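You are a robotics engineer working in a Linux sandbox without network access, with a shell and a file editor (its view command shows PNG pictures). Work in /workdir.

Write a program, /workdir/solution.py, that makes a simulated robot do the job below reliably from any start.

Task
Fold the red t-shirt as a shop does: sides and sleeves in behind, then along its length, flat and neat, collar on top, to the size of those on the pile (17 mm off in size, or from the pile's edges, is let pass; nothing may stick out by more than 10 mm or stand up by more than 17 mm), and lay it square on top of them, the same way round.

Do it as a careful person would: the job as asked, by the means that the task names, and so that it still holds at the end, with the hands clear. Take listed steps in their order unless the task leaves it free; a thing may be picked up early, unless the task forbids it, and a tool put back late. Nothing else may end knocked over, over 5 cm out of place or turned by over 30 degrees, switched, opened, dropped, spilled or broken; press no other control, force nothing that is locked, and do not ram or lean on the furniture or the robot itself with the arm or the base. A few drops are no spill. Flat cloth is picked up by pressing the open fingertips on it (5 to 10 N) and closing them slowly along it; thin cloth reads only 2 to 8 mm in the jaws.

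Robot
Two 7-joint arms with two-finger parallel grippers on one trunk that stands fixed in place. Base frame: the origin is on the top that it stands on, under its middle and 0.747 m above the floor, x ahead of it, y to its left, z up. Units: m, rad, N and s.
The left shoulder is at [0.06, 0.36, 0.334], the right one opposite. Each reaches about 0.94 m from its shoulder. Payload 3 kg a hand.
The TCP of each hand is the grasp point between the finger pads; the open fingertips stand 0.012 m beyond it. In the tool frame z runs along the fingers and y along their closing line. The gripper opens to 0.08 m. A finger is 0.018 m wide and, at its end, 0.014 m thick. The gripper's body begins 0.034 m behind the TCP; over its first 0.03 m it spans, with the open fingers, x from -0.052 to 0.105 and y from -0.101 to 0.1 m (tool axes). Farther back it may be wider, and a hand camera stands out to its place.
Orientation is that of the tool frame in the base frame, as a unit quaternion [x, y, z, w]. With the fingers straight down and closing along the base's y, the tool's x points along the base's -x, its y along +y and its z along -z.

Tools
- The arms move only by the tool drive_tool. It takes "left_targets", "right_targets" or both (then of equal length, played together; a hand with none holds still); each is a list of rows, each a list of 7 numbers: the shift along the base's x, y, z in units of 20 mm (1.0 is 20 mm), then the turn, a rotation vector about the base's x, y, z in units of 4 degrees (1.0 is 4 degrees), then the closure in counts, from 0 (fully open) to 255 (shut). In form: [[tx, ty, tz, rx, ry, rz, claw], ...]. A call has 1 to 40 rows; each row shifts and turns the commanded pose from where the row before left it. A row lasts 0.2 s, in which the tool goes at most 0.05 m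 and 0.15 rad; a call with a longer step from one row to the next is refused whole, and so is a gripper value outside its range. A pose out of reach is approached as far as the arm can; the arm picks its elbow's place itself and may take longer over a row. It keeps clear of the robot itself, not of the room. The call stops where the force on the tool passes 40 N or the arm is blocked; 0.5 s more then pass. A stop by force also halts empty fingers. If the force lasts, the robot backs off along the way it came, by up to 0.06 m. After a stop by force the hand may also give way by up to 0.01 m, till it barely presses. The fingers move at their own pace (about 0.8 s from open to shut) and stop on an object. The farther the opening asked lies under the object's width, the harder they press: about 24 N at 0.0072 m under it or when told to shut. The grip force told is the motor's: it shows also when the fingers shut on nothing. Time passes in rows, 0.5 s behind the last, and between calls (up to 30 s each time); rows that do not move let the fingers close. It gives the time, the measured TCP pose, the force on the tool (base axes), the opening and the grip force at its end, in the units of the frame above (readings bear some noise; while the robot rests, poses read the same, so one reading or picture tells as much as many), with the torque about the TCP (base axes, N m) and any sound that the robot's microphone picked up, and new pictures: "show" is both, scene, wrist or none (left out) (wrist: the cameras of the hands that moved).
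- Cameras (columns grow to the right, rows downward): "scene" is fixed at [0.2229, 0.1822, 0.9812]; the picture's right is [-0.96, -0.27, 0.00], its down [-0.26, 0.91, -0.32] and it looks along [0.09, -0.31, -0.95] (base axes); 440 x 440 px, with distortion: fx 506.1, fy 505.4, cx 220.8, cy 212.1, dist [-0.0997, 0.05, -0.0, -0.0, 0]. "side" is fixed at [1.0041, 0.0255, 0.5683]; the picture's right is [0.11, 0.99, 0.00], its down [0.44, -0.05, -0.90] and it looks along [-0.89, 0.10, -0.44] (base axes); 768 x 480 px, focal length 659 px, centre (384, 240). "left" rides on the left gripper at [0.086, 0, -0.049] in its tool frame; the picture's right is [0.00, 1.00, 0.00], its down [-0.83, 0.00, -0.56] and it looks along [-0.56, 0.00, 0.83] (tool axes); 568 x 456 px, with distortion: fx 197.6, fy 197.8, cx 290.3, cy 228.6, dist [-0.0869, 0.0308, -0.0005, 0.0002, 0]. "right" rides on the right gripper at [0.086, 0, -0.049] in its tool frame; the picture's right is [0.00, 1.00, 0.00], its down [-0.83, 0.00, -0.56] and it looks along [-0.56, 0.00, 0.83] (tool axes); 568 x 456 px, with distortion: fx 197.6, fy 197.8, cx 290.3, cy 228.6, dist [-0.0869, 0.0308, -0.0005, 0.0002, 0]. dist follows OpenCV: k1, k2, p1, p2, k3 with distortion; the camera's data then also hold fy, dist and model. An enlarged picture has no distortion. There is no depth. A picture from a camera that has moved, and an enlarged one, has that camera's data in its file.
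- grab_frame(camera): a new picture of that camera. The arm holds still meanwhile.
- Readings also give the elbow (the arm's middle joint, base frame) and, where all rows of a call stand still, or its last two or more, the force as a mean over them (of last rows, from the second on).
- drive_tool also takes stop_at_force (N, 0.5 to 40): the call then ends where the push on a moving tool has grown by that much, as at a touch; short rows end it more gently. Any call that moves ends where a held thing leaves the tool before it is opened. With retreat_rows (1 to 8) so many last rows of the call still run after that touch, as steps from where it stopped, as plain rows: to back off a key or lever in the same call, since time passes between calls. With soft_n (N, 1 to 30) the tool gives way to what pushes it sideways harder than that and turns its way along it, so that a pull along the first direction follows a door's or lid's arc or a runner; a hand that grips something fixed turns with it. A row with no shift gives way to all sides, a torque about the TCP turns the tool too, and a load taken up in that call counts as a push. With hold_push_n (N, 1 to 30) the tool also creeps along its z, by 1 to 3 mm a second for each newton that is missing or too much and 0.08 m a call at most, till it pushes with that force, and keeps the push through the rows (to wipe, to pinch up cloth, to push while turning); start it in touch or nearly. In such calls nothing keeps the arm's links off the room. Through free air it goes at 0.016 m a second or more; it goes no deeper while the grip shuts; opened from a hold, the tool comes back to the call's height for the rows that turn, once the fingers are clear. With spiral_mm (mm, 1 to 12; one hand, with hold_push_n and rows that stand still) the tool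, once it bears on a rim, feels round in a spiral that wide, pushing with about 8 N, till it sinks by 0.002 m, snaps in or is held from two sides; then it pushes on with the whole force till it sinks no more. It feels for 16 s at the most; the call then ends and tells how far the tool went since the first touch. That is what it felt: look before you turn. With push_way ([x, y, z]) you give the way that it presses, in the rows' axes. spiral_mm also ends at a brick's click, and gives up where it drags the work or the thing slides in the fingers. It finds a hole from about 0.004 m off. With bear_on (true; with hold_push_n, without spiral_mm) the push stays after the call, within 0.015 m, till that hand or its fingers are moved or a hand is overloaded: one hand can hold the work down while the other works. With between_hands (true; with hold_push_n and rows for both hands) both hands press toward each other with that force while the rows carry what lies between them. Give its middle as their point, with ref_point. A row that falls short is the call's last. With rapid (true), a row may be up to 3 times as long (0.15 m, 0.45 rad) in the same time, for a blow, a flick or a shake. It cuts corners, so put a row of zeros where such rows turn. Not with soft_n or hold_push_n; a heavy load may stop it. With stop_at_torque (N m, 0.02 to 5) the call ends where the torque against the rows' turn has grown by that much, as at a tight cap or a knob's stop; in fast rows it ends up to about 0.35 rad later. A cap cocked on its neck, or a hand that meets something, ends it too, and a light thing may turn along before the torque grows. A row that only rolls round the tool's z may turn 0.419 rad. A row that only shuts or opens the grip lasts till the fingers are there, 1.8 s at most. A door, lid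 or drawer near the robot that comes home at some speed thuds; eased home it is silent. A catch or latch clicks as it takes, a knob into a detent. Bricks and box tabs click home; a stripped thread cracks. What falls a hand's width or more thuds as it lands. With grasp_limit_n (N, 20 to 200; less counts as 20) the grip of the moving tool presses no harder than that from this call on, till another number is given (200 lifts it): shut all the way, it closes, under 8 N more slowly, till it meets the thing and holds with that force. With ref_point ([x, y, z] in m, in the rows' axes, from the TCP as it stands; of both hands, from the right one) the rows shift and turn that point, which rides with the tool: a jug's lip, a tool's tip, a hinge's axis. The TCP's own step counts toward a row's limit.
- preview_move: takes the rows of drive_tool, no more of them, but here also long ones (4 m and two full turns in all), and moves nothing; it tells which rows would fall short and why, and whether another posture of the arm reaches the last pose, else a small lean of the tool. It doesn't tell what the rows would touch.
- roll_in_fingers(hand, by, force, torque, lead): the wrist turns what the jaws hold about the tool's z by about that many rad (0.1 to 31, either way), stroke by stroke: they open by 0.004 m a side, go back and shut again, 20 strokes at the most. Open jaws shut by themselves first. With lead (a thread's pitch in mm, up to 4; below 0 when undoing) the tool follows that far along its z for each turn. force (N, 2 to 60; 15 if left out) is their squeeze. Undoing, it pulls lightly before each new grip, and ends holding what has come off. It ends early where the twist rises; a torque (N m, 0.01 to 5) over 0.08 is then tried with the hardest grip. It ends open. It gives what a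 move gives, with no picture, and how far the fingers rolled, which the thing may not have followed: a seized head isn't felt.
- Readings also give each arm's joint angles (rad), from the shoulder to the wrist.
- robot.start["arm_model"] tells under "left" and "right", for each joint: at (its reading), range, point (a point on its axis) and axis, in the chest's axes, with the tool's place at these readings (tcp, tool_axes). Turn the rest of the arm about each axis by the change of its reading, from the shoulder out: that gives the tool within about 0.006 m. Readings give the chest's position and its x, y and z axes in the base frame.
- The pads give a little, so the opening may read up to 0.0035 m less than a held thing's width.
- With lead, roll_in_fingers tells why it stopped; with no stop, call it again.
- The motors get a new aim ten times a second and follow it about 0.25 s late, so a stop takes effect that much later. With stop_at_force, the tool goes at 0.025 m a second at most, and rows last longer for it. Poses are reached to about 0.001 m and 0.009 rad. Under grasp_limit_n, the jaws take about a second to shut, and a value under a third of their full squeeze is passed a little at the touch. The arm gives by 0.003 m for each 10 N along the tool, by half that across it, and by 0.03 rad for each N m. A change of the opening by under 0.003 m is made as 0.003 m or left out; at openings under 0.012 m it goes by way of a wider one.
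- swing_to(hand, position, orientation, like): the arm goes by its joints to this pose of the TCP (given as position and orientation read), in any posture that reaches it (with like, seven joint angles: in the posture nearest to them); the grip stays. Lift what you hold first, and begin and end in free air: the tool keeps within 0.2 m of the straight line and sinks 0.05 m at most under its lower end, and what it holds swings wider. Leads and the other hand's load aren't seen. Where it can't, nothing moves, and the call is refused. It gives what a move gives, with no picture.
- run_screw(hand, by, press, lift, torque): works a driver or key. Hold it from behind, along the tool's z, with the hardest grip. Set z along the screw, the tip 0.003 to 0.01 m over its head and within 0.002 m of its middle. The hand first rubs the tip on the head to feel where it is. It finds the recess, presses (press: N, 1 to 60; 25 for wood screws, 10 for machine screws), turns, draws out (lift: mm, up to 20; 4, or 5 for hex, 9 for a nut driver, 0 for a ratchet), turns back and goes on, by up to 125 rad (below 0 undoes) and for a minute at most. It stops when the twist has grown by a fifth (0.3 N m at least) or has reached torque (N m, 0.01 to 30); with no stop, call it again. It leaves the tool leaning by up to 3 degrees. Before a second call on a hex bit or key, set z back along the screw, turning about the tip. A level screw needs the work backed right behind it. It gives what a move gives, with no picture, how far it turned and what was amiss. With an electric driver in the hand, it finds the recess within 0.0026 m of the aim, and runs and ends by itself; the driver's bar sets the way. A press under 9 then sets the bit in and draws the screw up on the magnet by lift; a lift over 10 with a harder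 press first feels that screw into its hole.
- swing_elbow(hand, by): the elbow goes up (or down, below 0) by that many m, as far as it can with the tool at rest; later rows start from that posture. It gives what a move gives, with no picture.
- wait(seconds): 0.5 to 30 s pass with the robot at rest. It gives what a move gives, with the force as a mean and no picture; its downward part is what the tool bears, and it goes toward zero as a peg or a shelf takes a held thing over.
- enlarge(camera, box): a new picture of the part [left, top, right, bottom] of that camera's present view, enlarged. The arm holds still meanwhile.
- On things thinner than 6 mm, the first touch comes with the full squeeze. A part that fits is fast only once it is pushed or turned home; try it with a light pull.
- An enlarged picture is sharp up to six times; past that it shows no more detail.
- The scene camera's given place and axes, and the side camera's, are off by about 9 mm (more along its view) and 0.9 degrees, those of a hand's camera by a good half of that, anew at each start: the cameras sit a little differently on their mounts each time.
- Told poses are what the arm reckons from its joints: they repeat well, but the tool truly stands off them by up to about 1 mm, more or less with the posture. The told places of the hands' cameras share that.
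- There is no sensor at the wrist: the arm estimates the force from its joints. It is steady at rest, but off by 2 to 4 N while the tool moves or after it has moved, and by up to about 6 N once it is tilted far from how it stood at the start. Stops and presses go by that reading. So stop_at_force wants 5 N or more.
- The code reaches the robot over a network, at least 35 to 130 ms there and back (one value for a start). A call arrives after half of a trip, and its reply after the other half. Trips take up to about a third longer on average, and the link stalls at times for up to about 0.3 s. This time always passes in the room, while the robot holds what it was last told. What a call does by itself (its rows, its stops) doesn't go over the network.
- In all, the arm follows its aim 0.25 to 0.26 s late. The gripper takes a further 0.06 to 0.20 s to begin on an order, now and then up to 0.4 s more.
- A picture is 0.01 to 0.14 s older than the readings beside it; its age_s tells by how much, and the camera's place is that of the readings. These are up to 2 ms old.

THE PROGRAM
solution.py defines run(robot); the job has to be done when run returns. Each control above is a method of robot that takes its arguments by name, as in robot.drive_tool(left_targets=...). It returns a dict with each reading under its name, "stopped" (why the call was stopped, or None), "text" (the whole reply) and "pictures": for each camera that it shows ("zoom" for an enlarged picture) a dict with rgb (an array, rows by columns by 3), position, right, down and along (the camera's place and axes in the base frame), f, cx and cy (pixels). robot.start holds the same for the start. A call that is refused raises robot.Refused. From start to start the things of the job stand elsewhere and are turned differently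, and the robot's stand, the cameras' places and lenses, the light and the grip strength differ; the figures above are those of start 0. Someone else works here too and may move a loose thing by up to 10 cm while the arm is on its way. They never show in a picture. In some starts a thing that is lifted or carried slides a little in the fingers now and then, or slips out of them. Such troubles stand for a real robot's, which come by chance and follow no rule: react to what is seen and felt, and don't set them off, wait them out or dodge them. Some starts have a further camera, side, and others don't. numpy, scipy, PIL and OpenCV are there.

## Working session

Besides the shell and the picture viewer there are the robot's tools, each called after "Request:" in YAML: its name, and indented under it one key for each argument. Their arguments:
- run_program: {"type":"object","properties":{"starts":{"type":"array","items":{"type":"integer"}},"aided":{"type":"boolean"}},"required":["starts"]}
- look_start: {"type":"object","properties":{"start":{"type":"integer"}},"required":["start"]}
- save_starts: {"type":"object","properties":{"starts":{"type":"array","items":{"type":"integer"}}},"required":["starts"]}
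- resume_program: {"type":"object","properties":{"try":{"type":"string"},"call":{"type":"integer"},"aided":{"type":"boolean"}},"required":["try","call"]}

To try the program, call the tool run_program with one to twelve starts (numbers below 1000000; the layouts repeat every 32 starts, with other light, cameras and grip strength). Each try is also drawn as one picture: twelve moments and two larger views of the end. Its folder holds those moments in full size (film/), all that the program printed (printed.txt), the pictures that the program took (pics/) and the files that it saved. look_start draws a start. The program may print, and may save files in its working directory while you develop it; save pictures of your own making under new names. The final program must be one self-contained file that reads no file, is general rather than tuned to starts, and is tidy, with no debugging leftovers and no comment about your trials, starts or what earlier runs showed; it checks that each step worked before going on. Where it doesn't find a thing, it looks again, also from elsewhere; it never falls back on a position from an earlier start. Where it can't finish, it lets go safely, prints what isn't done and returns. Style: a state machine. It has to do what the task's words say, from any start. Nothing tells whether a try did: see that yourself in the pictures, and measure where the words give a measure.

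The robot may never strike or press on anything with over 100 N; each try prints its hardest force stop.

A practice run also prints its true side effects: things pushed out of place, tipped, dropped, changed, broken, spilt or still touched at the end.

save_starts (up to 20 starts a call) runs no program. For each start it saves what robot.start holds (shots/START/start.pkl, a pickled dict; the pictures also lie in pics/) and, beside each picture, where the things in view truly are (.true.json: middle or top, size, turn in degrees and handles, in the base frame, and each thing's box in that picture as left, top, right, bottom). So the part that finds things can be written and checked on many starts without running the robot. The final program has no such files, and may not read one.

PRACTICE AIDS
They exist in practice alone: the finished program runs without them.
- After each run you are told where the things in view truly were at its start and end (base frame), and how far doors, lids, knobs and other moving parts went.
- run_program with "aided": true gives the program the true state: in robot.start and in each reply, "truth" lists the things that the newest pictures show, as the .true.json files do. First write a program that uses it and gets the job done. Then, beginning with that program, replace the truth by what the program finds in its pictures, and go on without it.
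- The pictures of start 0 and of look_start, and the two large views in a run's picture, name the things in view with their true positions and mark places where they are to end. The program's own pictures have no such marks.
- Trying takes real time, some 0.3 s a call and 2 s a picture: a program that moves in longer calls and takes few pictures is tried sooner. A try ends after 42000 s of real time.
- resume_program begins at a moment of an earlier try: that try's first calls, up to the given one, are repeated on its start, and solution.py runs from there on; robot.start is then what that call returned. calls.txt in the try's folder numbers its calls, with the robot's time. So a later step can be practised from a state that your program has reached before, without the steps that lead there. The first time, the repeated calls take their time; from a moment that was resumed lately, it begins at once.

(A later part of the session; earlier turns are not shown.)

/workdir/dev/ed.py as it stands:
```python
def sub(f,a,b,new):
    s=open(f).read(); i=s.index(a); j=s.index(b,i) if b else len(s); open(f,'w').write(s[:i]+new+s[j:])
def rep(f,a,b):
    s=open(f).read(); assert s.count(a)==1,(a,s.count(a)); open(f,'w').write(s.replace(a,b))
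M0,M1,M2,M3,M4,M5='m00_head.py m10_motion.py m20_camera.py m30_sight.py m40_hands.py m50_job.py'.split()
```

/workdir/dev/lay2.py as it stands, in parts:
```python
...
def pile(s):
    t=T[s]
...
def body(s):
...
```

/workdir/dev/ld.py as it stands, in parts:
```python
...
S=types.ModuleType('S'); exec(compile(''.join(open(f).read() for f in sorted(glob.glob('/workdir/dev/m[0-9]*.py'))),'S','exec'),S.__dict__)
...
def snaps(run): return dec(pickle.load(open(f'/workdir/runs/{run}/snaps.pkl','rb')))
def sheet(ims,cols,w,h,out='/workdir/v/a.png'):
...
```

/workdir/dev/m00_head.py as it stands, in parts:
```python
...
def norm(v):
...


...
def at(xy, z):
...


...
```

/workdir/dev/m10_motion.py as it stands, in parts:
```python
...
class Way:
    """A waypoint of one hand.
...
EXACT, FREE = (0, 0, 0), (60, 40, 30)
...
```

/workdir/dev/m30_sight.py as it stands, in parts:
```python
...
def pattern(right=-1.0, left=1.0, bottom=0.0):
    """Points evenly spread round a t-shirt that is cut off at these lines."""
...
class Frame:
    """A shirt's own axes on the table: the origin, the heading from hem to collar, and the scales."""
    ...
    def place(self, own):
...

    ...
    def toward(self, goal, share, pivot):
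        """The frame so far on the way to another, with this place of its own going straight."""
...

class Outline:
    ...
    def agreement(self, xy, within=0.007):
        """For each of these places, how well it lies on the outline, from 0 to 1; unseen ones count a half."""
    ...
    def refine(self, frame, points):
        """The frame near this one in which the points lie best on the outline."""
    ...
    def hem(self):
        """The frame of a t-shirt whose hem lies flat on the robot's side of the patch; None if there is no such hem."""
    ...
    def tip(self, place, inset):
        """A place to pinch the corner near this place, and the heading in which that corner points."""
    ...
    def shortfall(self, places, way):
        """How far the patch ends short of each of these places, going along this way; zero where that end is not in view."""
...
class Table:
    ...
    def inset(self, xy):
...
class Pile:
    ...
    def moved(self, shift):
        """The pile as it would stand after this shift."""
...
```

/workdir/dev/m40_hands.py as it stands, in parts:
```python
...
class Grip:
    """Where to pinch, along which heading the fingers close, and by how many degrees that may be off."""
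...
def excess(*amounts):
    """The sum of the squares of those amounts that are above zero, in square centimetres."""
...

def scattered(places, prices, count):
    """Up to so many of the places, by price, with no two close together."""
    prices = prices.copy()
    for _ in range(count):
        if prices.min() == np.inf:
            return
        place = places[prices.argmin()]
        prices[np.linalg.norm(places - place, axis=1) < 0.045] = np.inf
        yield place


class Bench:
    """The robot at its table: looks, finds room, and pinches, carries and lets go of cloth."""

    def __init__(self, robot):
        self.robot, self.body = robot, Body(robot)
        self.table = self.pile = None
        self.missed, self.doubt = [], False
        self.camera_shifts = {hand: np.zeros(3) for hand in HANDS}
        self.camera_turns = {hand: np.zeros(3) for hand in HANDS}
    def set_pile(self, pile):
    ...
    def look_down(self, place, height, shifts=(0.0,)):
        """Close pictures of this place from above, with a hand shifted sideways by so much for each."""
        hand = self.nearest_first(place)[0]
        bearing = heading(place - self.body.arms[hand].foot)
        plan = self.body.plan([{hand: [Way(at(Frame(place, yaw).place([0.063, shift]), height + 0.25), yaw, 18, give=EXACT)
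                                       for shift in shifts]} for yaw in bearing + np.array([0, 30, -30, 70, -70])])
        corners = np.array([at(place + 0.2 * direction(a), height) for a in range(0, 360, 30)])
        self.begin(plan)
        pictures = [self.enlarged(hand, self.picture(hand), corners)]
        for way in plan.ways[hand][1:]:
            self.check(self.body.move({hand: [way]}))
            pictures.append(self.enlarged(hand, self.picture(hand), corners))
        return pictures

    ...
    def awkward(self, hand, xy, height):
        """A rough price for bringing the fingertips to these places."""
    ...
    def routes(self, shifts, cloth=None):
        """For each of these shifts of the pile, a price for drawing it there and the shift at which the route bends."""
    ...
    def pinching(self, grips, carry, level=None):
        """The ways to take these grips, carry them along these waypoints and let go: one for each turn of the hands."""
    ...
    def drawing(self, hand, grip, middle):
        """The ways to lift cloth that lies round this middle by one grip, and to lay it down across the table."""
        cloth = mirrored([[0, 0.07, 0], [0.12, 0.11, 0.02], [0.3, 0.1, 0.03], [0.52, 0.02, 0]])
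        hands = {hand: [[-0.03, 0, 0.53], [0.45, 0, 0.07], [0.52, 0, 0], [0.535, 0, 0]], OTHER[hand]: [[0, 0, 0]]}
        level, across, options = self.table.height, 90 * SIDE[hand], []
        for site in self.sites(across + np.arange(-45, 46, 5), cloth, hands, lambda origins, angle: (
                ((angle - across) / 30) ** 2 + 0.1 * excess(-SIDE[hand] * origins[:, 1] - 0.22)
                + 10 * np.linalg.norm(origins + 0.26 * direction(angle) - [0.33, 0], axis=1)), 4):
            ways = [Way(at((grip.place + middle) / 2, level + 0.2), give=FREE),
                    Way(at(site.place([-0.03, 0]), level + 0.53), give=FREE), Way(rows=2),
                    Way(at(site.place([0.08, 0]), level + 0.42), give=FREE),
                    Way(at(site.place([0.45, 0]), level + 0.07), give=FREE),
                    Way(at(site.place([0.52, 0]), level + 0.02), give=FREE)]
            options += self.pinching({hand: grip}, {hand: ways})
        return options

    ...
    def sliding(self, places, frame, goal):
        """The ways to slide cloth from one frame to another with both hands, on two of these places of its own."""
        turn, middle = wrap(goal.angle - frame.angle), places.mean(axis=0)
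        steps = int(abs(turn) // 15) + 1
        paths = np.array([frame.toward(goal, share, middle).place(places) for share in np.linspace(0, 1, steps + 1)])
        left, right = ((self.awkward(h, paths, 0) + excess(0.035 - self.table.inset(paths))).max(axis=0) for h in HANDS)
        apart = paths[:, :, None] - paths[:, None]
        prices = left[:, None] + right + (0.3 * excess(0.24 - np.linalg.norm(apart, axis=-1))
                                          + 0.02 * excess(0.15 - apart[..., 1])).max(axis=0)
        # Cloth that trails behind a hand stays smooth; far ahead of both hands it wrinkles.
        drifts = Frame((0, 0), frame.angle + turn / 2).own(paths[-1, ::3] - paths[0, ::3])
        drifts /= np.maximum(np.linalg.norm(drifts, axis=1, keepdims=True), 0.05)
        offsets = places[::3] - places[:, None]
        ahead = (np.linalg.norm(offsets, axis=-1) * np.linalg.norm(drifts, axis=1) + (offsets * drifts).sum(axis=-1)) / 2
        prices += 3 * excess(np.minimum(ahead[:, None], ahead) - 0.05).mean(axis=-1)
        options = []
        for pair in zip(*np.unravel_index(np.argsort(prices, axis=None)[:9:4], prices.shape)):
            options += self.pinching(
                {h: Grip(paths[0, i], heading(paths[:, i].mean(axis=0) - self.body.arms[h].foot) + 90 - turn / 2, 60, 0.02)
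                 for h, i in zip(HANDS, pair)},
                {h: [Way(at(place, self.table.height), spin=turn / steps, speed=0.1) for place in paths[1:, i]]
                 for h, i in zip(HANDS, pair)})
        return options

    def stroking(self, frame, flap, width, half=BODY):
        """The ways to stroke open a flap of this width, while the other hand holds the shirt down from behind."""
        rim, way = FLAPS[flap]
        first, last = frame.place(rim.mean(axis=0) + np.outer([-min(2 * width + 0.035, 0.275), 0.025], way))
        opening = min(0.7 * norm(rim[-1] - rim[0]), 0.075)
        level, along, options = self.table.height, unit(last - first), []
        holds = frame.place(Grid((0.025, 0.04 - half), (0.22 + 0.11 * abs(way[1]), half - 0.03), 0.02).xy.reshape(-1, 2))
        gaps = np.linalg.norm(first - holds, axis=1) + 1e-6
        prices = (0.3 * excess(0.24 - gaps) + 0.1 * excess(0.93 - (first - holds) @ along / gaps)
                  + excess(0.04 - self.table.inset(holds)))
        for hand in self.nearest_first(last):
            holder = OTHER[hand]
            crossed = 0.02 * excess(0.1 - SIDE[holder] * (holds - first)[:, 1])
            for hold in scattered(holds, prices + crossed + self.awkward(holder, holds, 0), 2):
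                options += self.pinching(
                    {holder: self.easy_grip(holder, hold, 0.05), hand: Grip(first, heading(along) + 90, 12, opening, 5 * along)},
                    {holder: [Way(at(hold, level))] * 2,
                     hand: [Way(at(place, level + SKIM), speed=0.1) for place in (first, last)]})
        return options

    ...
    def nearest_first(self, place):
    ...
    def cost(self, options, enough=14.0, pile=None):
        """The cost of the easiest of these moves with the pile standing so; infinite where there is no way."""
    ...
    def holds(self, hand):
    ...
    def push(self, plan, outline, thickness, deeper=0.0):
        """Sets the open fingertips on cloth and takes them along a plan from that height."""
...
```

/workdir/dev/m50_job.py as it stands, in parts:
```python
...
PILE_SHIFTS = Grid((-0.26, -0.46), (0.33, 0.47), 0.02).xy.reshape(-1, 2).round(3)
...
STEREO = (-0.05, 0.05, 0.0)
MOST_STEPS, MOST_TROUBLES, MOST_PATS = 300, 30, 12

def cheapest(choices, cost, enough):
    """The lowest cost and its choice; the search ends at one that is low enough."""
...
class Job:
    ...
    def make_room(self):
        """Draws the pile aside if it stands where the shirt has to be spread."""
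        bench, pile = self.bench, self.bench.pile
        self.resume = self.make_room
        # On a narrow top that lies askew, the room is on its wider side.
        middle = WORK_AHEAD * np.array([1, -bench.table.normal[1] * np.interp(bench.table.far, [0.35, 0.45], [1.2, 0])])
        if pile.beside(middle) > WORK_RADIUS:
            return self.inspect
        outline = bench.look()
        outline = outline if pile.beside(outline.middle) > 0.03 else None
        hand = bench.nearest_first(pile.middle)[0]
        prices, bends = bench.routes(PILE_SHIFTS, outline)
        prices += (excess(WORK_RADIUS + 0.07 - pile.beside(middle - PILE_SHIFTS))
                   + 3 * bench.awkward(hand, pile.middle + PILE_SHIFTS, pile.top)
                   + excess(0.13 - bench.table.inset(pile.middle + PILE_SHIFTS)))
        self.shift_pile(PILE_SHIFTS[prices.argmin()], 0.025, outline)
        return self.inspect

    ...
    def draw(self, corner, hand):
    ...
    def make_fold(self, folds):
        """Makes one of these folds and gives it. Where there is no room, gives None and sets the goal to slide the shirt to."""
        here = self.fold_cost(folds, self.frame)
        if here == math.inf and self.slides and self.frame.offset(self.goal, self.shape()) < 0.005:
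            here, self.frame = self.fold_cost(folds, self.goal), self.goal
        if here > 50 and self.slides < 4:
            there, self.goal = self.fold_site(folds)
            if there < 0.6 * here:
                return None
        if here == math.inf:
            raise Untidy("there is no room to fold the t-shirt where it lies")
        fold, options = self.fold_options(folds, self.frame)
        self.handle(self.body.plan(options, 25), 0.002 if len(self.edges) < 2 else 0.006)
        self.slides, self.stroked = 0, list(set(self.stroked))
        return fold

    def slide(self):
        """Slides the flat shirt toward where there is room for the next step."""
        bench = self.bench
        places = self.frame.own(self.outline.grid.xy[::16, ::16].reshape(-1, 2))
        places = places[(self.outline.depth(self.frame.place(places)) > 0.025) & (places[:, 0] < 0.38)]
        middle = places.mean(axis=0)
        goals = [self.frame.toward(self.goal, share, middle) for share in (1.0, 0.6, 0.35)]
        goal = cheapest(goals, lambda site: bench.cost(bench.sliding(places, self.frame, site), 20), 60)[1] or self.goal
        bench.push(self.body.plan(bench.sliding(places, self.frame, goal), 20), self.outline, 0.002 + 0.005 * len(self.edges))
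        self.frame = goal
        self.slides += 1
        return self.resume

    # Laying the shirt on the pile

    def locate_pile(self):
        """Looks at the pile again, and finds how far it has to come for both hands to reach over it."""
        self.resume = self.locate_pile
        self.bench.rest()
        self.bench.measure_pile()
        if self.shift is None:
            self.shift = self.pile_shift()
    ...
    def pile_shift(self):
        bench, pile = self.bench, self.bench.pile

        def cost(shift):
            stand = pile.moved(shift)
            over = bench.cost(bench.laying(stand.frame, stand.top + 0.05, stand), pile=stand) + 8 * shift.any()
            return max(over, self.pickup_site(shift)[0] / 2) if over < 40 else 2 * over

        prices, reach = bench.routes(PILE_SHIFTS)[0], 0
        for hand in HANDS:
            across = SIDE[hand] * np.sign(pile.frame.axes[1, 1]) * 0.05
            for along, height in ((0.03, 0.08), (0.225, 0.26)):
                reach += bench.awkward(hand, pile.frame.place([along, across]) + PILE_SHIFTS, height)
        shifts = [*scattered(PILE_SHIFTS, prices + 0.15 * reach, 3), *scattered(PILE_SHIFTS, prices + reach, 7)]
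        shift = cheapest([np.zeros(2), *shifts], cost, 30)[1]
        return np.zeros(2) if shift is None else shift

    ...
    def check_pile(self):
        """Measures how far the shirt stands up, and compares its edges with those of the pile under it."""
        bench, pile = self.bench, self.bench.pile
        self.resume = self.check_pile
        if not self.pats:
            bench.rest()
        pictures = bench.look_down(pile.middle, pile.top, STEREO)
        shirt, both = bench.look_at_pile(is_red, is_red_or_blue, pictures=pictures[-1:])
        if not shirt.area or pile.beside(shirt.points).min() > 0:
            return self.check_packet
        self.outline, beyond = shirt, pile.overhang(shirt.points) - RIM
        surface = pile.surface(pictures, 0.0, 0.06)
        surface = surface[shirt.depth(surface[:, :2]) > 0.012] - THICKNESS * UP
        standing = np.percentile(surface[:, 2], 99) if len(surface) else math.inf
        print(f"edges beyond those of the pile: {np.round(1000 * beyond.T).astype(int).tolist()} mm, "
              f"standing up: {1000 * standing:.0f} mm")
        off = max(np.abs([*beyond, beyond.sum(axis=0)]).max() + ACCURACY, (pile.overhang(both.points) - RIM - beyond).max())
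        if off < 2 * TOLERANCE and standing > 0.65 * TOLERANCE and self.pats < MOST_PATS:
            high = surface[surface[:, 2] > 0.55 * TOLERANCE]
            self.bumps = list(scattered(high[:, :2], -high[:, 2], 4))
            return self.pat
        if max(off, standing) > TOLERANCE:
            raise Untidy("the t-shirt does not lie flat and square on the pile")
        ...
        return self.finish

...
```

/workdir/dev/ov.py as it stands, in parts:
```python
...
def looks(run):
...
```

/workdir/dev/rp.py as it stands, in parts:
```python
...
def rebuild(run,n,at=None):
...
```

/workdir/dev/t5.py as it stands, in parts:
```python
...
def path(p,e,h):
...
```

```bash
cd /workdir/dev; cat > /tmp/w/e1.py <<'E'
from ed import *
sub(M4,"        options = []\n        for pair in zip(*np.unravel_index(np.argsort(prices","            options += self.pinching(\n                {h: Grip(paths[0, i]",
'''        options, pairs = [], np.indices(prices.shape).reshape(2, -1).T
        for pair in pairs[scattered(places[pairs].reshape(-1, 4), prices.ravel(), 8)]:
''')
sub(M4,"def scattered(","class Bench",'''def scattered(places, prices, count):
    """The numbers of up to so many of the places, by price, with no two close together."""
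    prices, chosen = prices.copy(), []
    while len(chosen) < count and prices.min() < np.inf:
        chosen.append(prices.argmin())
        prices[np.linalg.norm(places - places[chosen[-1]], axis=1) < 0.045] = np.inf
    return chosen


''')
rep(M4,"for hold in scattered(holds, prices + crossed + self.awkward(holder, holds, 0), 2):","for hold in holds[scattered(holds, prices + crossed + self.awkward(holder, holds, 0), 2)]:")
rep(M5,"shifts = [*scattered(PILE_SHIFTS, prices + 0.15 * reach, 3), *scattered(PILE_SHIFTS, prices + reach, 7)]","shifts = PILE_SHIFTS[scattered(PILE_SHIFTS, prices + 0.15 * reach, 3) + scattered(PILE_SHIFTS, prices + reach, 7)]")
rep(M5,"self.bumps = list(scattered(high[:, :2], -high[:, 2], 4))","self.bumps = high[scattered(high[:, :2], -high[:, 2], 4), :2]")
sub(M5,"        middle = places.mean(axis=0)\n        goals =","    # Laying the shirt on the pile",'''        goals = [self.frame.toward(self.goal, share, places.mean(axis=0)) for share in (1.0, 0.6, 0.35)]
        choices = ((goal, bench.sliding(places, self.frame, goal)[ranks]) for ranks in (slice(12), slice(12, None)) for goal in goals)
        choice = cheapest(choices, lambda choice: bench.cost(choice[1], 20), 60)[1]
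        if choice:
            bench.push(self.body.plan(choice[1], 20), self.outline, 0.002 + 0.005 * len(self.edges))
            self.frame = choice[0]
        self.slides += 1 if choice else MOST_SLIDES
        return self.resume

''')
s=open(M5).read().replace("self.slides < 4","self.slides < MOST_SLIDES").replace("MOST_STEPS, MOST_TROUBLES, MOST_PATS = 300, 30, 12","MOST_STEPS, MOST_TROUBLES, MOST_SLIDES, MOST_PATS = 300, 30, 4, 12"); open(M5,'w').write(s)
sub(M4,"        plan = self.body.plan([{hand: [Way(at(Frame(place, yaw).place([0.063","        corners = np.array([at(place + 0.2",'''        upright, slanted = ([{hand: [Way(at(Frame(place, yaw).place([ahead, shift]), height + 0.25), yaw, pitch, give=EXACT)
                                     for shift in shifts]} for yaw in bearing + np.array([0, 30, -30, 70, -70])]
                            for ahead, pitch in ((0.063, 18), (-0.01, 0)))
        plan = self.body.plan(upright if self.cost(upright) < math.inf else slanted)
''')
rep(M5,"+ excess(0.13 - bench.table.inset(pile.middle + PILE_SHIFTS)))","+ excess(0.13 - bench.table.inset(places), *[places @ normal + 0.22 - far for normal, far in self.body.walls[:1]]))")
rep(M5,"        hand = bench.nearest_first(pile.middle)[0]\n        prices, bends = bench.routes(PILE_SHIFTS, outline)\n        prices += (excess(","        hand, places = bench.nearest_first(pile.middle)[0], pile.middle + PILE_SHIFTS\n        prices = (bench.routes(PILE_SHIFTS, outline)[0] + excess(")
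rep(M5,"                   + 3 * bench.awkward(hand, pile.middle + PILE_SHIFTS, pile.top)\n                   + excess(0.13","                  + 3 * bench.awkward(hand, places, pile.top)\n                  + excess(0.13")
E
python3 - < /tmp/w/e1.py; grep -n scattered *.py | grep -v '^m[45]0'; cat > /tmp/w/a.py <<'E'
from rp import *
import time
j=rebuild('078_start321',200); b=j.bench
b.push=lambda p,*a:print('push',p.index,p.cost,{h:(w[2].tip.round(2),w[-4].tip.round(2)) for h,w in p.ways.items()})
t=time.time(); j.slide(); print(j.frame.origin,j.frame.angle,time.time()-t)
sn=snaps('078_start340'); ks=[k for k in sn if sn[k]['state']=='make_room']; print(ks)
j=rebuild('078_start340',ks[-1]+6); b=j.bench; b.set_pile(sn[ks[-1]]['bench']['pile']); print(b.pile.middle,j.home,b.body.walls)
j.shift_pile=lambda s,*a:print('shift',s,b.pile.middle+s)
j.make_room()
b.set_pile(b.pile.moved(np.array([.62,-.36])-b.pile.middle)); b.begin=lambda p:print('look',p.index,p.cost,p.ways['right'][0].pitch); b.enlarged=b.picture=lambda *a:None
b.look_down(b.pile.middle,b.pile.top)
E
python3 - < /tmp/w/a.py 2>&1 | cut -c1-300; grep -n "^#\|PRINT" ../runs/078_start349/notes.txt | awk '{printf "%s:%s(%s) ",$3,substr($1,index($1,"#")+1),$9}' | cut -c1-1500; echo; grep -n "^#\|PRINT" ../runs/078_start340/notes.txt | awk '{printf "%s:%s(%s) ",$3,substr($1,index($1,"#")+1),$9}' | cut -c1-1200; echo;  grep -n "^#\|PRINT" ../runs/078_start332/notes.txt | awk '{printf "%s:%s(%s) ",$3,substr($1,index($1,"#")+1),$9}' | cut -c800-2200
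```

```text
e_.py:7:        shifts = [*scattered(PILE_SHIFTS, prices + 0.15 * reach, 3), *scattered(PILE_SHIFTS, prices + reach, 7)]
push 4 40.65124280250204 {'left': (array([ 0.31,  0.16, -0.  ]), array([ 0.32,  0.04, -0.  ])), 'right': (array([ 0.24,  0.06, -0.  ]), array([ 0.39, -0.06, -0.  ]))}
[ 0.45   -0.0375] 161.59327320190906 2.6501810550689697
[43, 677]
[ 0.41847339 -0.14097845] [ 0.29877388 -0.45971574] [(array([0.99144486, 0.13052619]), np.float64(0.7060000000000004)), (array([-0.99144486, -0.13052619]), np.float64(0.2675888293837054))]
shift [ 0.12 -0.28] [ 0.53847339 -0.42097845]
look 4 3.375871210411848 18.0
survey:0(0.22) gauge:3(0.22) align_cameras:22(0.22) survey:33(0.22) size_up:36(0.22) make_room:45(0.22) inspect:71(0.22) draw_out:76(0.22) inspect:88(0.4) spread:93(0.4) inspect:105(0.71) spread:110(0.71) inspect:123(0.7) smooth:129(0.7) slide:129(0.7) inspect:137(0.71) smooth:142(0.71) inspect:152(0.62) smooth:157(0.6) inspect:167(0.79) smooth:173(0.79) inspect:173(0.79) smooth:177(0.79) inspect:186(0.81) smooth:191(0.81) inspect:201(0.81) smooth:206(0.81) inspect:215(0.82) spread:220(0.82) inspect:232(0.56) spread:237(0.56) inspect:250(0.73) smooth:255(0.73) slide:255(0.73) inspect:264(0.73) smooth:269(0.73) inspect:279(0.93) smooth:284(0.93) inspect:284(0.93) spread:288(0.93) inspect:300(0.57) spread:305(0.57) inspect:317(0.65) smooth:323(0.65) slide:323(0.65) inspect:332(0.67) smooth:337(0.67) inspect:347(0.8) smooth:352(0.8) inspect:352(0.8) smooth:356(0.8) inspect:356(0.8) smooth:360(0.8) inspect:369(0.83) spread:374(0.83) inspect:386(0.61) spread:391(0.61) inspect:404(0.71) smooth:409(0.71) slide:409(0.71) inspect:417(0.72) smooth:422(0.72) inspect:432(0.9) smooth:438(0.9) inspect:447(0.94) smooth:452(0.94) inspect:452(0.94) fold_side:456(0.94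) check_folds:466(0.7) smooth:471(0.7) check_folds:471(0.7) fold_side:475(0.7) slide:475(0.7) check_folds:485(0.69) fold_side:490(0.69) check_folds:501(0.49) fold_length:507(0.49) slide:507(0.49) check_folds:518(0.51) fold_length:523(0.51) locate_pile:536(0.24) check_packet:541(0.24) slide:546(0.24) locate_pile:556(0.23) check_pac

survey:0(0.22) gauge:3(0.22) align_cameras:22(0.22) survey:33(0.22) size_up:36(0.22) make_room:45(0.22) inspect:45(0.22) draw_out:50(0.22) gather:50(0.22) inspect:63(0.21) draw_out:68(0.21) inspect:80(0.43) spread:85(0.43) inspect:98(0.55) spread:103(0.55) inspect:116(0.65) smooth:121(0.65) slide:121(0.65) inspect:130(0.66) smooth:135(0.66) inspect:145(0.88) smooth:150(0.88) inspect:160(0.94) smooth:165(0.94) inspect:174(0.94) spread:179(0.94) inspect:192(0.62) spread:197(0.62) a:56:PRINT() recover:208(0.61) inspect:211(0.61) spread:216(0.61) inspect:228(0.36) draw_out:233(0.36) inspect:245(0.35) spread:250(0.35) inspect:262(0.65) spread:267(0.65) inspect:279(0.7) smooth:285(0.7) slide:285(0.7) inspect:293(0.71) smooth:298(0.71) inspect:307(0.92) turn_round:312(0.92) inspect:324(0.38) draw_out:329(0.38) inspect:339(0.33) spread:344(0.33) inspect:355(0.57) spread:360(0.57) inspect:373(0.7) smooth:378(0.7) slide:378(0.7) inspect:386(0.71) smooth:392(0.71) inspect:402(0.86) smooth:408(0.86) inspect:417(0.9) smooth:422(0.9) inspect:431(0.92) smooth:436(0.92) inspect:445(0.93) fold_side:451(0.93) check_folds:461(0.7) fold_side:466(0.7) check_folds:477(0.48) fold_length:482(0.48) slide:4

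3) beyond:75:PRINT(7],) pat:286(0.23) check_pile:309(0.24) beyond:82:PRINT(10],) pat:318(0.24) check_pile:342(0.25) beyond:89:PRINT(11],) pat:351(0.25) check_pile:375(0.25) beyond:96:PRINT(14],) the:97:PRINT(and) recover:384(0.25) make_room:385(0.25) inspect:405(0.25) gather:410(0.25) inspect:428(0.24) draw_out:433(0.24) inspect:444(0.38) draw_out:449(0.38) inspect:461(0.44) spread:466(0.44) inspect:478(0.54) smooth:483(0.54) slide:483(0.54) inspect:492(0.54) spread:497(0.54) inspect:508(0.56) spread:513(0.56) inspect:526(0.37) draw_out:531(0.37) inspect:543(0.42) spread:548(0.42) inspect:560(0.61) spread:565(0.61) inspect:577(0.73) smooth:582(0.73) slide:582(0.73) inspect:590(0.73) smooth:595(0.73) inspect:604(0.74) smooth:610(0.74) inspect:620(0.75) spread:626(0.75) inspect:639(0.61) spread:645(0.61) inspect:657(0.71) smooth:662(0.71) slide:662(0.71) inspect:671(0.72) smooth:676(0.72) inspect:686(0.96) turn_round:691(0.96) inspect:703(0.45) spread:708(0.45) inspect:720(0.73) smooth:725(0.73) slide:725(0.73) inspect:733(0.75) smooth:738(0.75) inspect:749(0.95) smooth:754(0.95) inspect:763(0.92) smooth:768(0.92) inspect:777(0.93) fold_side:782(0.93) check_folds:793(0.71) fold_side:798(0.71) slide:798(0.71) check_folds:808(0.72) fold_side:813(0.72) check_folds:823(0.45) fold_length:828(0.45) slide:828(0.45) check_folds:840(0.45) fold_length:845(0.45) locate_pile:856(0.22) check_p
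```

```bash
cd /workdir/dev; python3 t30.py 5 078_349:137-220,264-288,332-374,432-456 078_340:130-179 078_332:590-626
```

```text
(no output)
```

View /workdir/v/a.png

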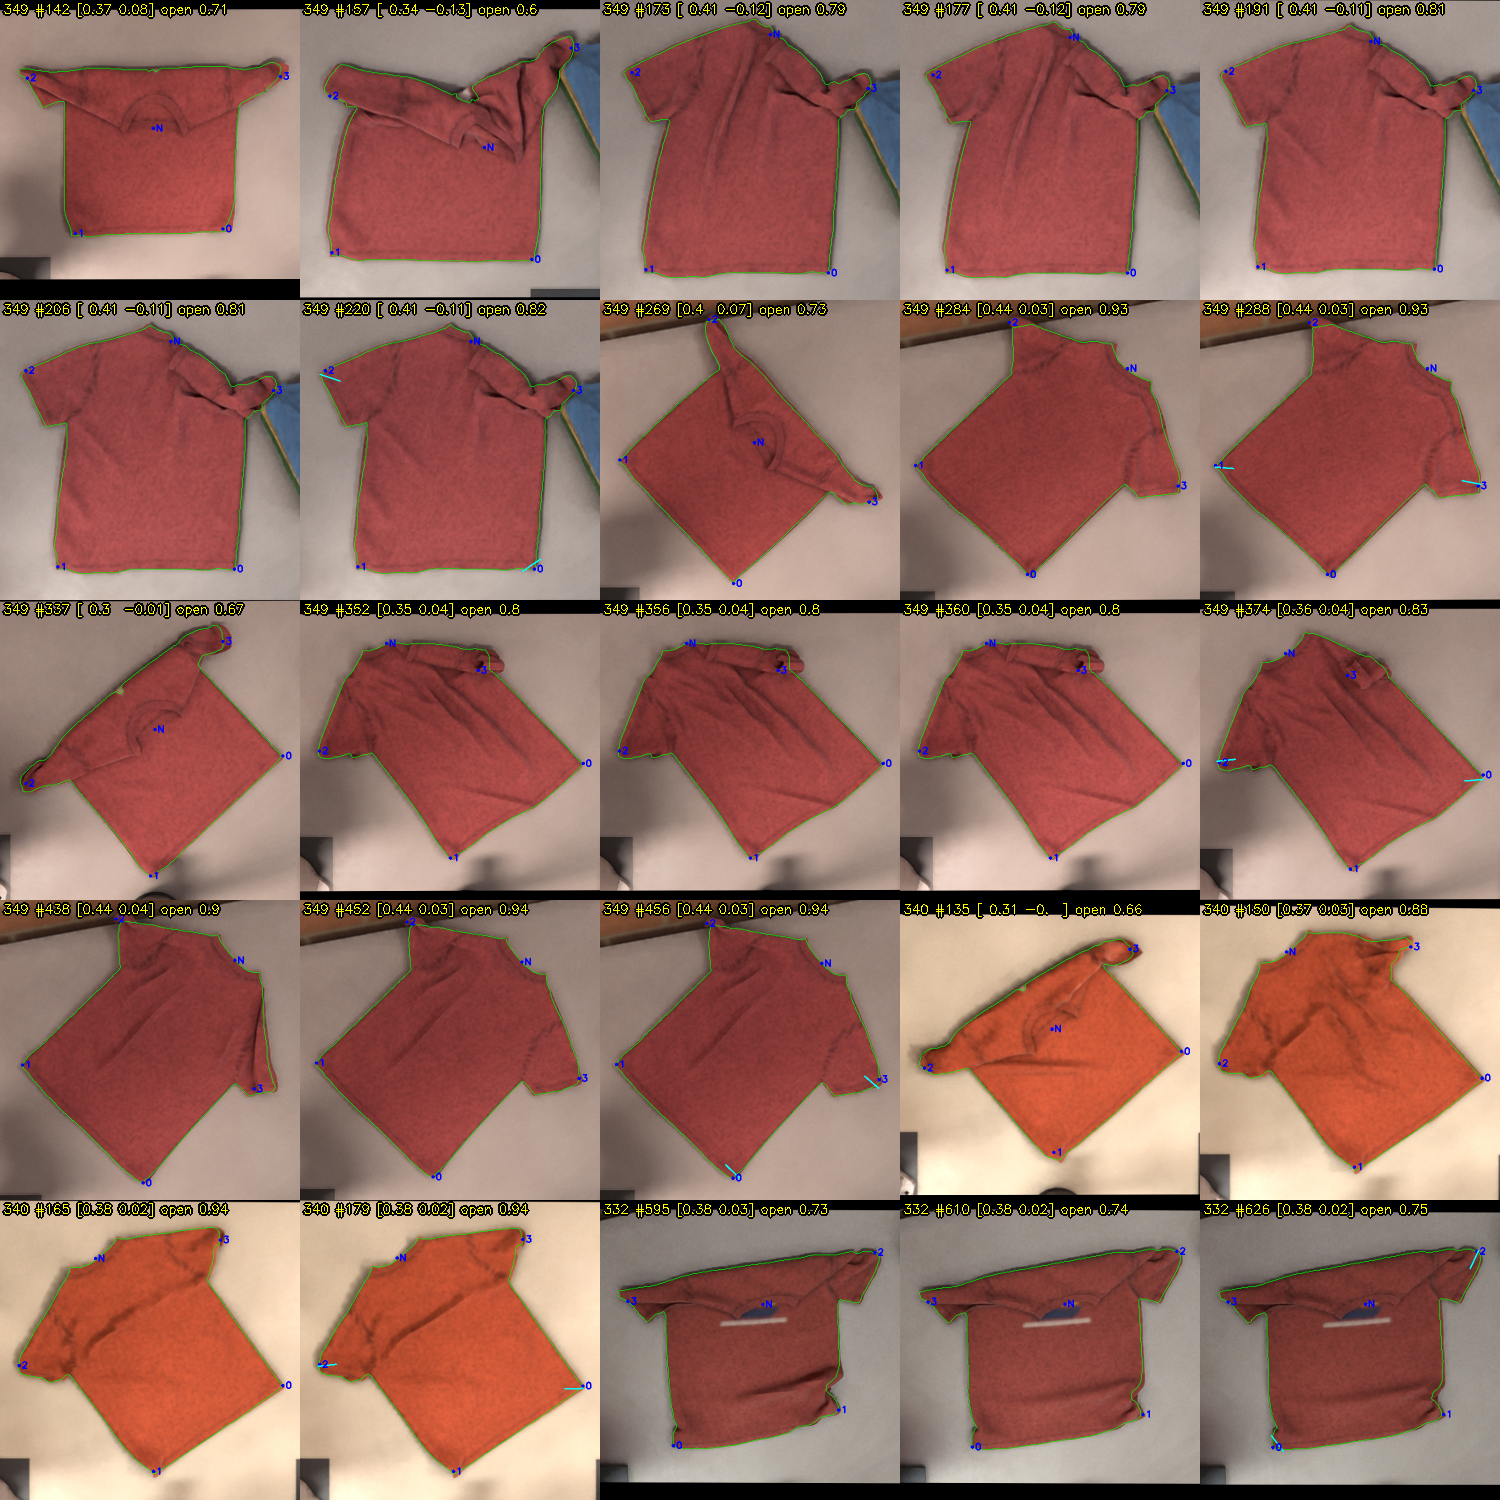

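```bash
cd /workdir/dev; grep -n "^#\|PRINT" ../runs/078_start337/notes.txt | awk '{printf "%s:%s(%s) ",$3,substr($1,index($1,"#")+1),$9}' | sed 's/inspect:[0-9]*([0-9.]*) //g' | cut -c400-2200; python3 t30.py 6 078_337:262-800
```

```text
5) fold_side:190(0.75) check_folds:200(0.46) fold_length:205(0.46) slide:205(0.46) check_folds:216(0.46) fold_length:221(0.46) locate_pile:233(0.2) the:59:PRINT() recover:238(0.2) locate_pile:239(0.2) the:62:PRINT() recover:243(0.2) locate_pile:244(0.2) the:65:PRINT() recover:248(0.2) locate_pile:249(0.2) the:68:PRINT() recover:253(0.2) locate_pile:254(0.2) the:71:PRINT() recover:258(0.2) locate_pile:259(0.2) the:74:PRINT() recover:263(0.2) make_room:264(0.2) draw_out:269(0.2) the:80:PRINT(it) recover:272(0.2) draw_out:279(0.2) draw_out:292(0.25) spread:309(0.39) spread:327(0.51) draw_out:344(0.54) spread:361(0.33) spread:378(0.45) draw_out:396(0.34) spread:413(0.36) draw_out:430(0.38) spread:447(0.32) smooth:463(0.7) slide:463(0.7) smooth:477(0.6) smooth:493(0.65) spread:509(0.65) spread:526(0.46) fold_side:544(0.59) slide:544(0.59) check_folds:553(0.58) smooth:558(0.58) check_folds:567(0.75) smooth:572(0.75) check_folds:581(0.82) smooth:586(0.82) check_folds:595(0.82) fold_side:600(0.82) slide:600(0.82) check_folds:609(0.84) fold_side:614(0.84) the:179:PRINT(fingers) recover:623(0.62) check_folds:626(0.63) the:182:PRINT() recover:631(0.63) make_room:632(0.63) draw_out:636(0.63) draw_out:653(0.42) spread:670(0.38) draw_out:687(0.42) draw_out:704(0.34) spread:720(0.39) draw_out:738(0.46) draw_out:755(0.29) spread:771(0.45) spread:789(0.44) draw_out:805(0.37) draw_out:821(0.27) 
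```

View /workdir/v/a.png

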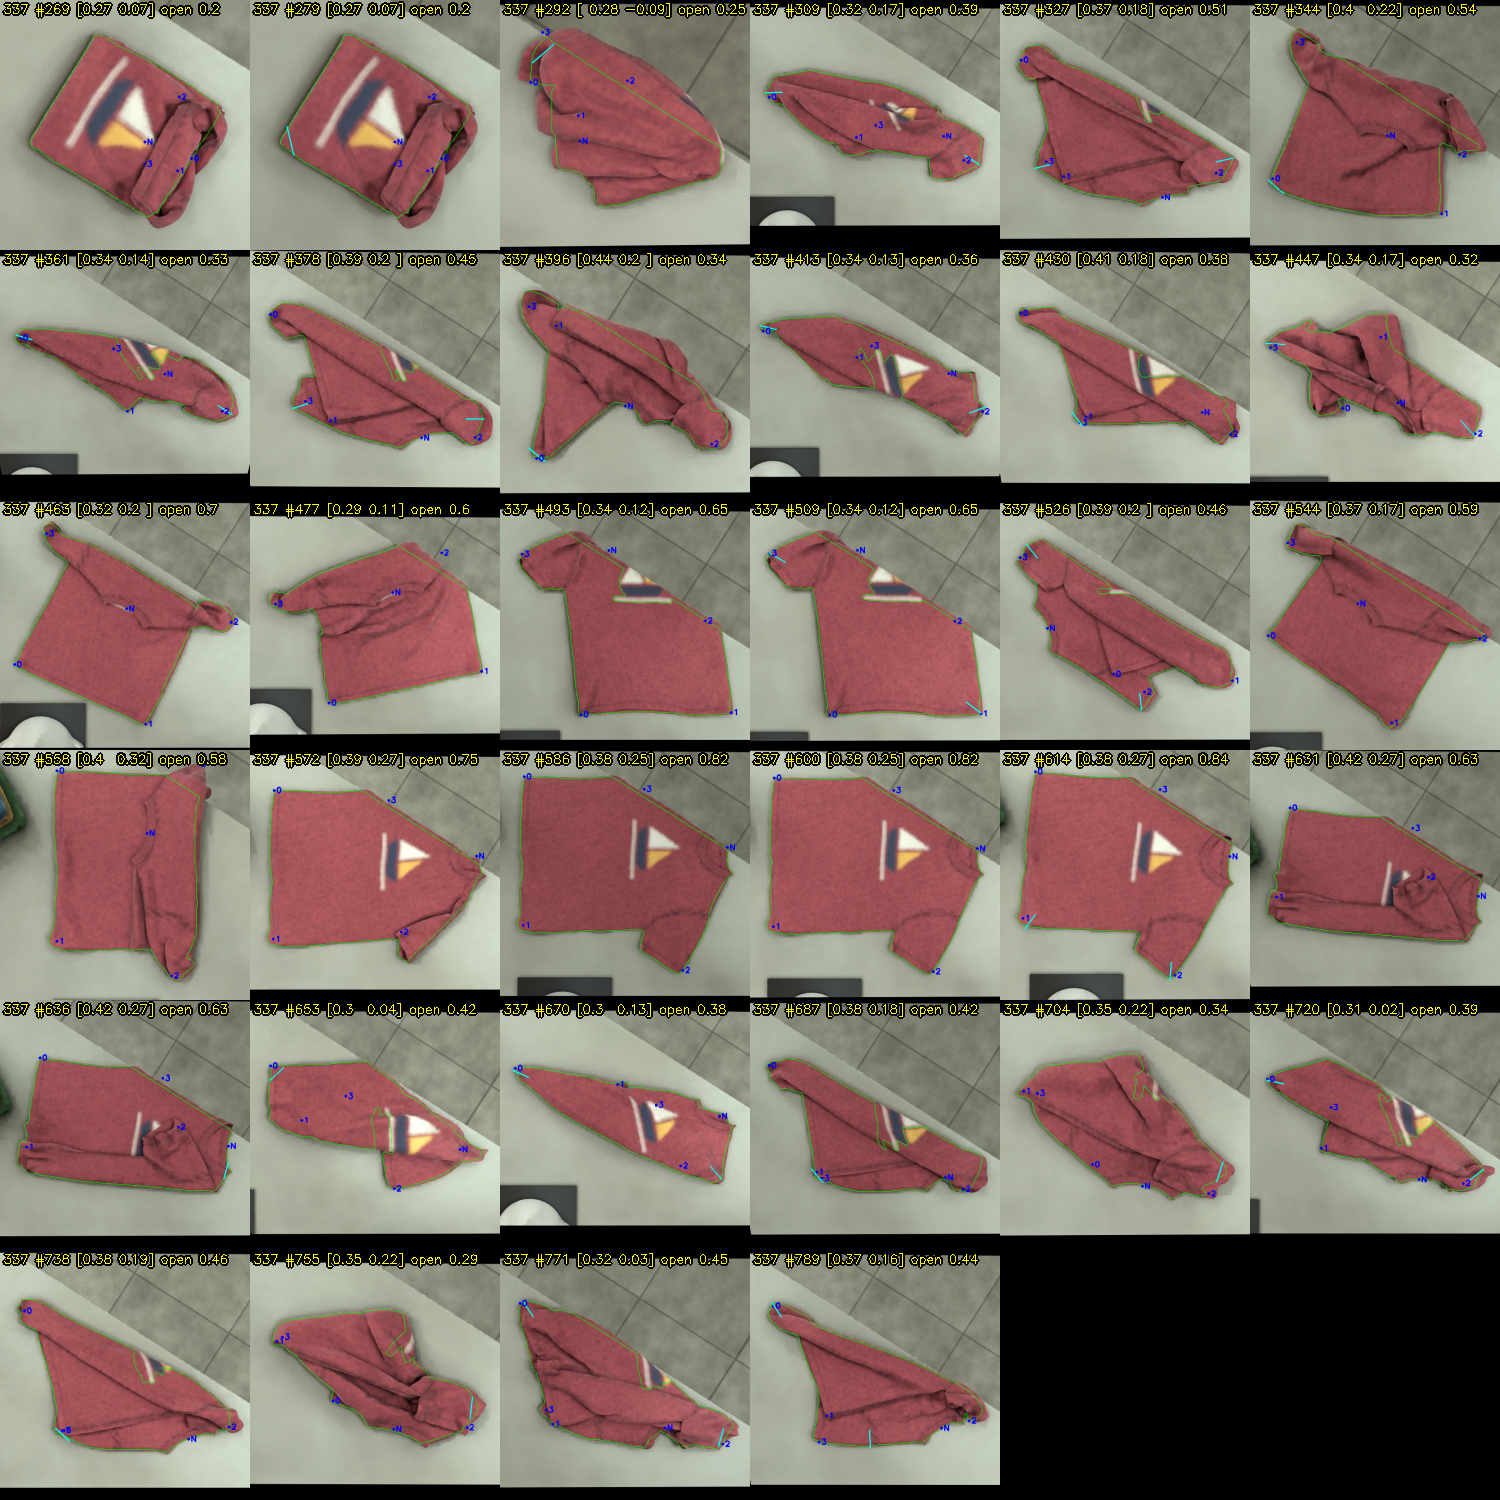

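```bash
cd /workdir/dev; sed -n '/def draw_out/,/def draw(/p' m50_job.py; cat > t34.py <<'E'
"""looks after a first spread, with what followed"""
from ov import *
import re
ims=[]
for d in [d for a in sys.argv[1:] for d in sorted(glob.glob(f'../runs/{a}*'))]:
    run=os.path.basename(d); st=[(int(l.split()[0][1:]),l.split()[2],l.split()[8] if len(l.split())>8 else '') for l in open(d+'/notes.txt') if l[0]=='#' and l.split()[2] not in('inspect','recover')]; LK=None
    for a,b,c,e in zip(st,st[1:],st[2:],st[3:]):
        if a[1] in('draw_out','turn_round') and b[1]=='spread' and b[0]!=c[0] and c[1] in('spread','draw_out'):
            LK=LK or looks(run); l=[x for x in LK if x[0]<=c[0]][-1]; im,o=draw(*l[1:]); ims.append((im,f'{run[9:]}#{c[0]} {c[1][:4]}>{e[1][:4]} {e[2]}'))
print(len(ims)); sheet(ims[-42:],7,220,220)
E
python3 t34.py 076 078
```

```text
    def draw_out(self):
        """Lifts the shirt by one corner and lays it down at full length, which shows the corner opposite."""
        return self.draw(*self.lead_corner())

    def turn_round(self):
        """Draws the shirt out with its sides changed over, so that it comes to lie on its other face next time."""
        own = self.frame.own(self.outline.points)
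        return self.draw(self.outline.points[np.argmax(own[:, 1] + 0.1 * own[:, 0])], "right")

    def draw(self, corner, hand):
33
```

View /workdir/v/a.png

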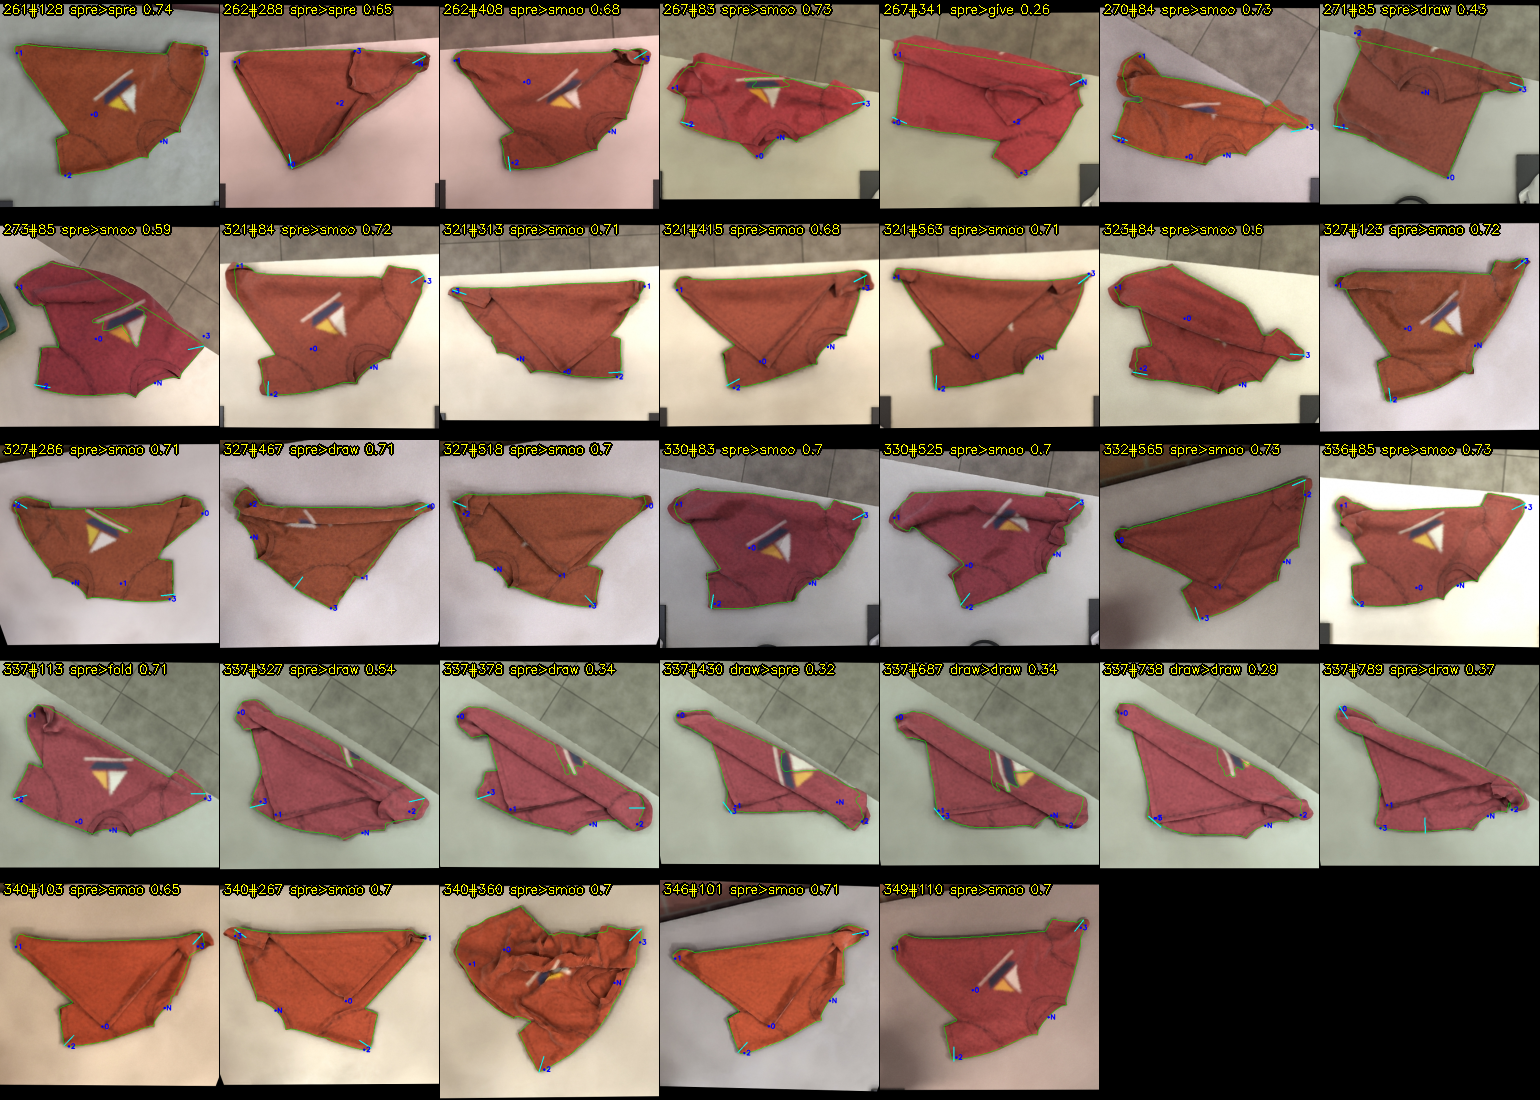

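```bash
cd /workdir/dev; cat > t35.py <<'E'
"""flap widths at the looks that follow strokes"""
from ov import *
for d in [d for a in sys.argv[1:] for d in sorted(glob.glob(f'../runs/{a}*'))]:
    run=os.path.basename(d); st=[(int(l.split()[0][1:]),l.split()[2],l.split()[8] if len(l.split())>8 else '') for l in open(d+'/notes.txt') if l[0]=='#' and l.split()[2] not in('recover',)]; LK=None
    for a,b,c in zip(st,st[1:],st[2:]):
        if a[1]=='smooth' and b[1]=='inspect' and c[1] in('spread','draw_out','fold_side'):
            LK=LK or looks(run); l=[x for x in LK if x[0]<=c[0]][-1]; im,o=draw(*l[1:]); f=o.hem()
            if f is None: print(run[9:],c,'no hem'); continue
            w=o.refine(f,S.pattern()); W=S.Frame(w.origin,w.angle)
            fw=lambda f:[round(1000*np.percentile(o.shortfall(f.place(r),y@f.axes),70)) for r,y in S.FLAPS]
            print(run[9:],*c,fw(f),fw(W),w.scale.round(2),round(w.angle-f.angle,1),round(o.agreement(w.place(S.pattern())).mean(),2))
E
python3 t35.py 078
```

```text
321 131 fold_side 0.91 [0, 0, 12, 0, 17] [0, 0, 12, 0, 17] [1.02 1.01] -0.1 0.74
321 476 fold_side 0.83 [0, 0, 20, 9, 13] [0, 0, 0, 12, 20] [1.04 0.98] -0.9 0.66
321 625 fold_side 0.9 [0, 3, 0, 0, 23] [0, 5, 0, 0, 20] [1.   1.01] 0.4 0.73
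323 149 fold_side 0.83 [0, 0, 0, 0, 0] [0, 0, 0, 0, 8] [1.02 1.01] -1.3 0.74
327 171 fold_side 0.96 [0, 6, 12, 0, 4] [0, 6, 3, 0, 19] [1. 1.] -1.2 0.86
327 348 fold_side 0.98 [8, 2, 8, 9, 3] [9, 2, 8, 9, 0] [0.99 1.01] 0.2 0.82
327 581 fold_side 0.93 [21, 9, 19, 20, 18] [23, 9, 23, 20, 15] [0.97 1.03] 0.4 0.67
330 144 fold_side 0.79 [0, 2, 0, 0, 0] [0, 3, 0, 0, 0] [1.   1.02] -0.3 0.8
330 585 fold_side 0.79 [0, 3, 16, 0, 0] [0, 5, 17, 0, 0] [1.   0.99] -0.1 0.74
332 115 fold_side 0.95 [3, 15, 2, 15, 12] [3, 15, 10, 12, 2] [0.99 1.01] 1.3 0.75
332 626 spread 0.75 [108, 53, 44, 121, 100] [105, 50, 65, 108, 80] [0.76 1.03] 3.9 0.53
332 782 fold_side 0.93 [15, 8, 5, 20, 18] [15, 9, 9, 20, 15] [0.98 1.01] 0.5 0.69
336 132 fold_side 0.83 [0, 0, 0, 2, 0] [0, 0, 0, 5, 14] [1.   0.98] -1.4 0.71
337 509 spread 0.65 [204, 14, 0, 0, 0] [213, 14, 0, 126, 0] [0.97 0.97] 6.1 0.63
340 179 spread 0.94 [15, 9, 0, 15, 29] [14, 12, 0, 12, 23] [0.97 1.02] -0.2 0.76
340 451 fold_side 0.93 [11, 11, 27, 14, 0] [17, 12, 6, 17, 3] [0.98 0.98] -2.8 0.73
342 113 fold_side 0.9 [0, 0, 8, 0, 6] [0, 0, 6, 0, 6] [1.04 1.01] -0.3 0.77
346 178 fold_side 0.94 [18, 15, 6, 15, 18] [17, 15, 5, 15, 21] [0.96 1.03] -0.2 0.79
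349 220 spread 0.82 [29, 27, 36, 58, 15] [41, 30, 4, 68, 48] [0.92 0.97] -6.0 0.62
349 288 spread 0.93 [0, 14, 63, 0, 0] [0, 12, 44, 2, 5] [1.01 0.99] -2.4 0.74
349 374 spread 0.83 [9, 2, 2, 142, 127] [8, 11, 17, 110, 109] [0.99 0.93] 1.5 0.58
349 456 fold_side 0.94 [0, 8, 38, 0, 12] [0, 9, 47, 0, 6] [1.01 0.99] 1.4 0.79
350 113 fold_side 0.81 [0, 0, 0, 5, 8] [0, 0, 0, 6, 7] [0.99 1.01] 0.3 0.76
```

```bash
cd /workdir/dev; python3 t30.py 6 078_340:440-580 078_330:580-790 078_321:470-520 078_327:575-680
```

```text
(no output)
```

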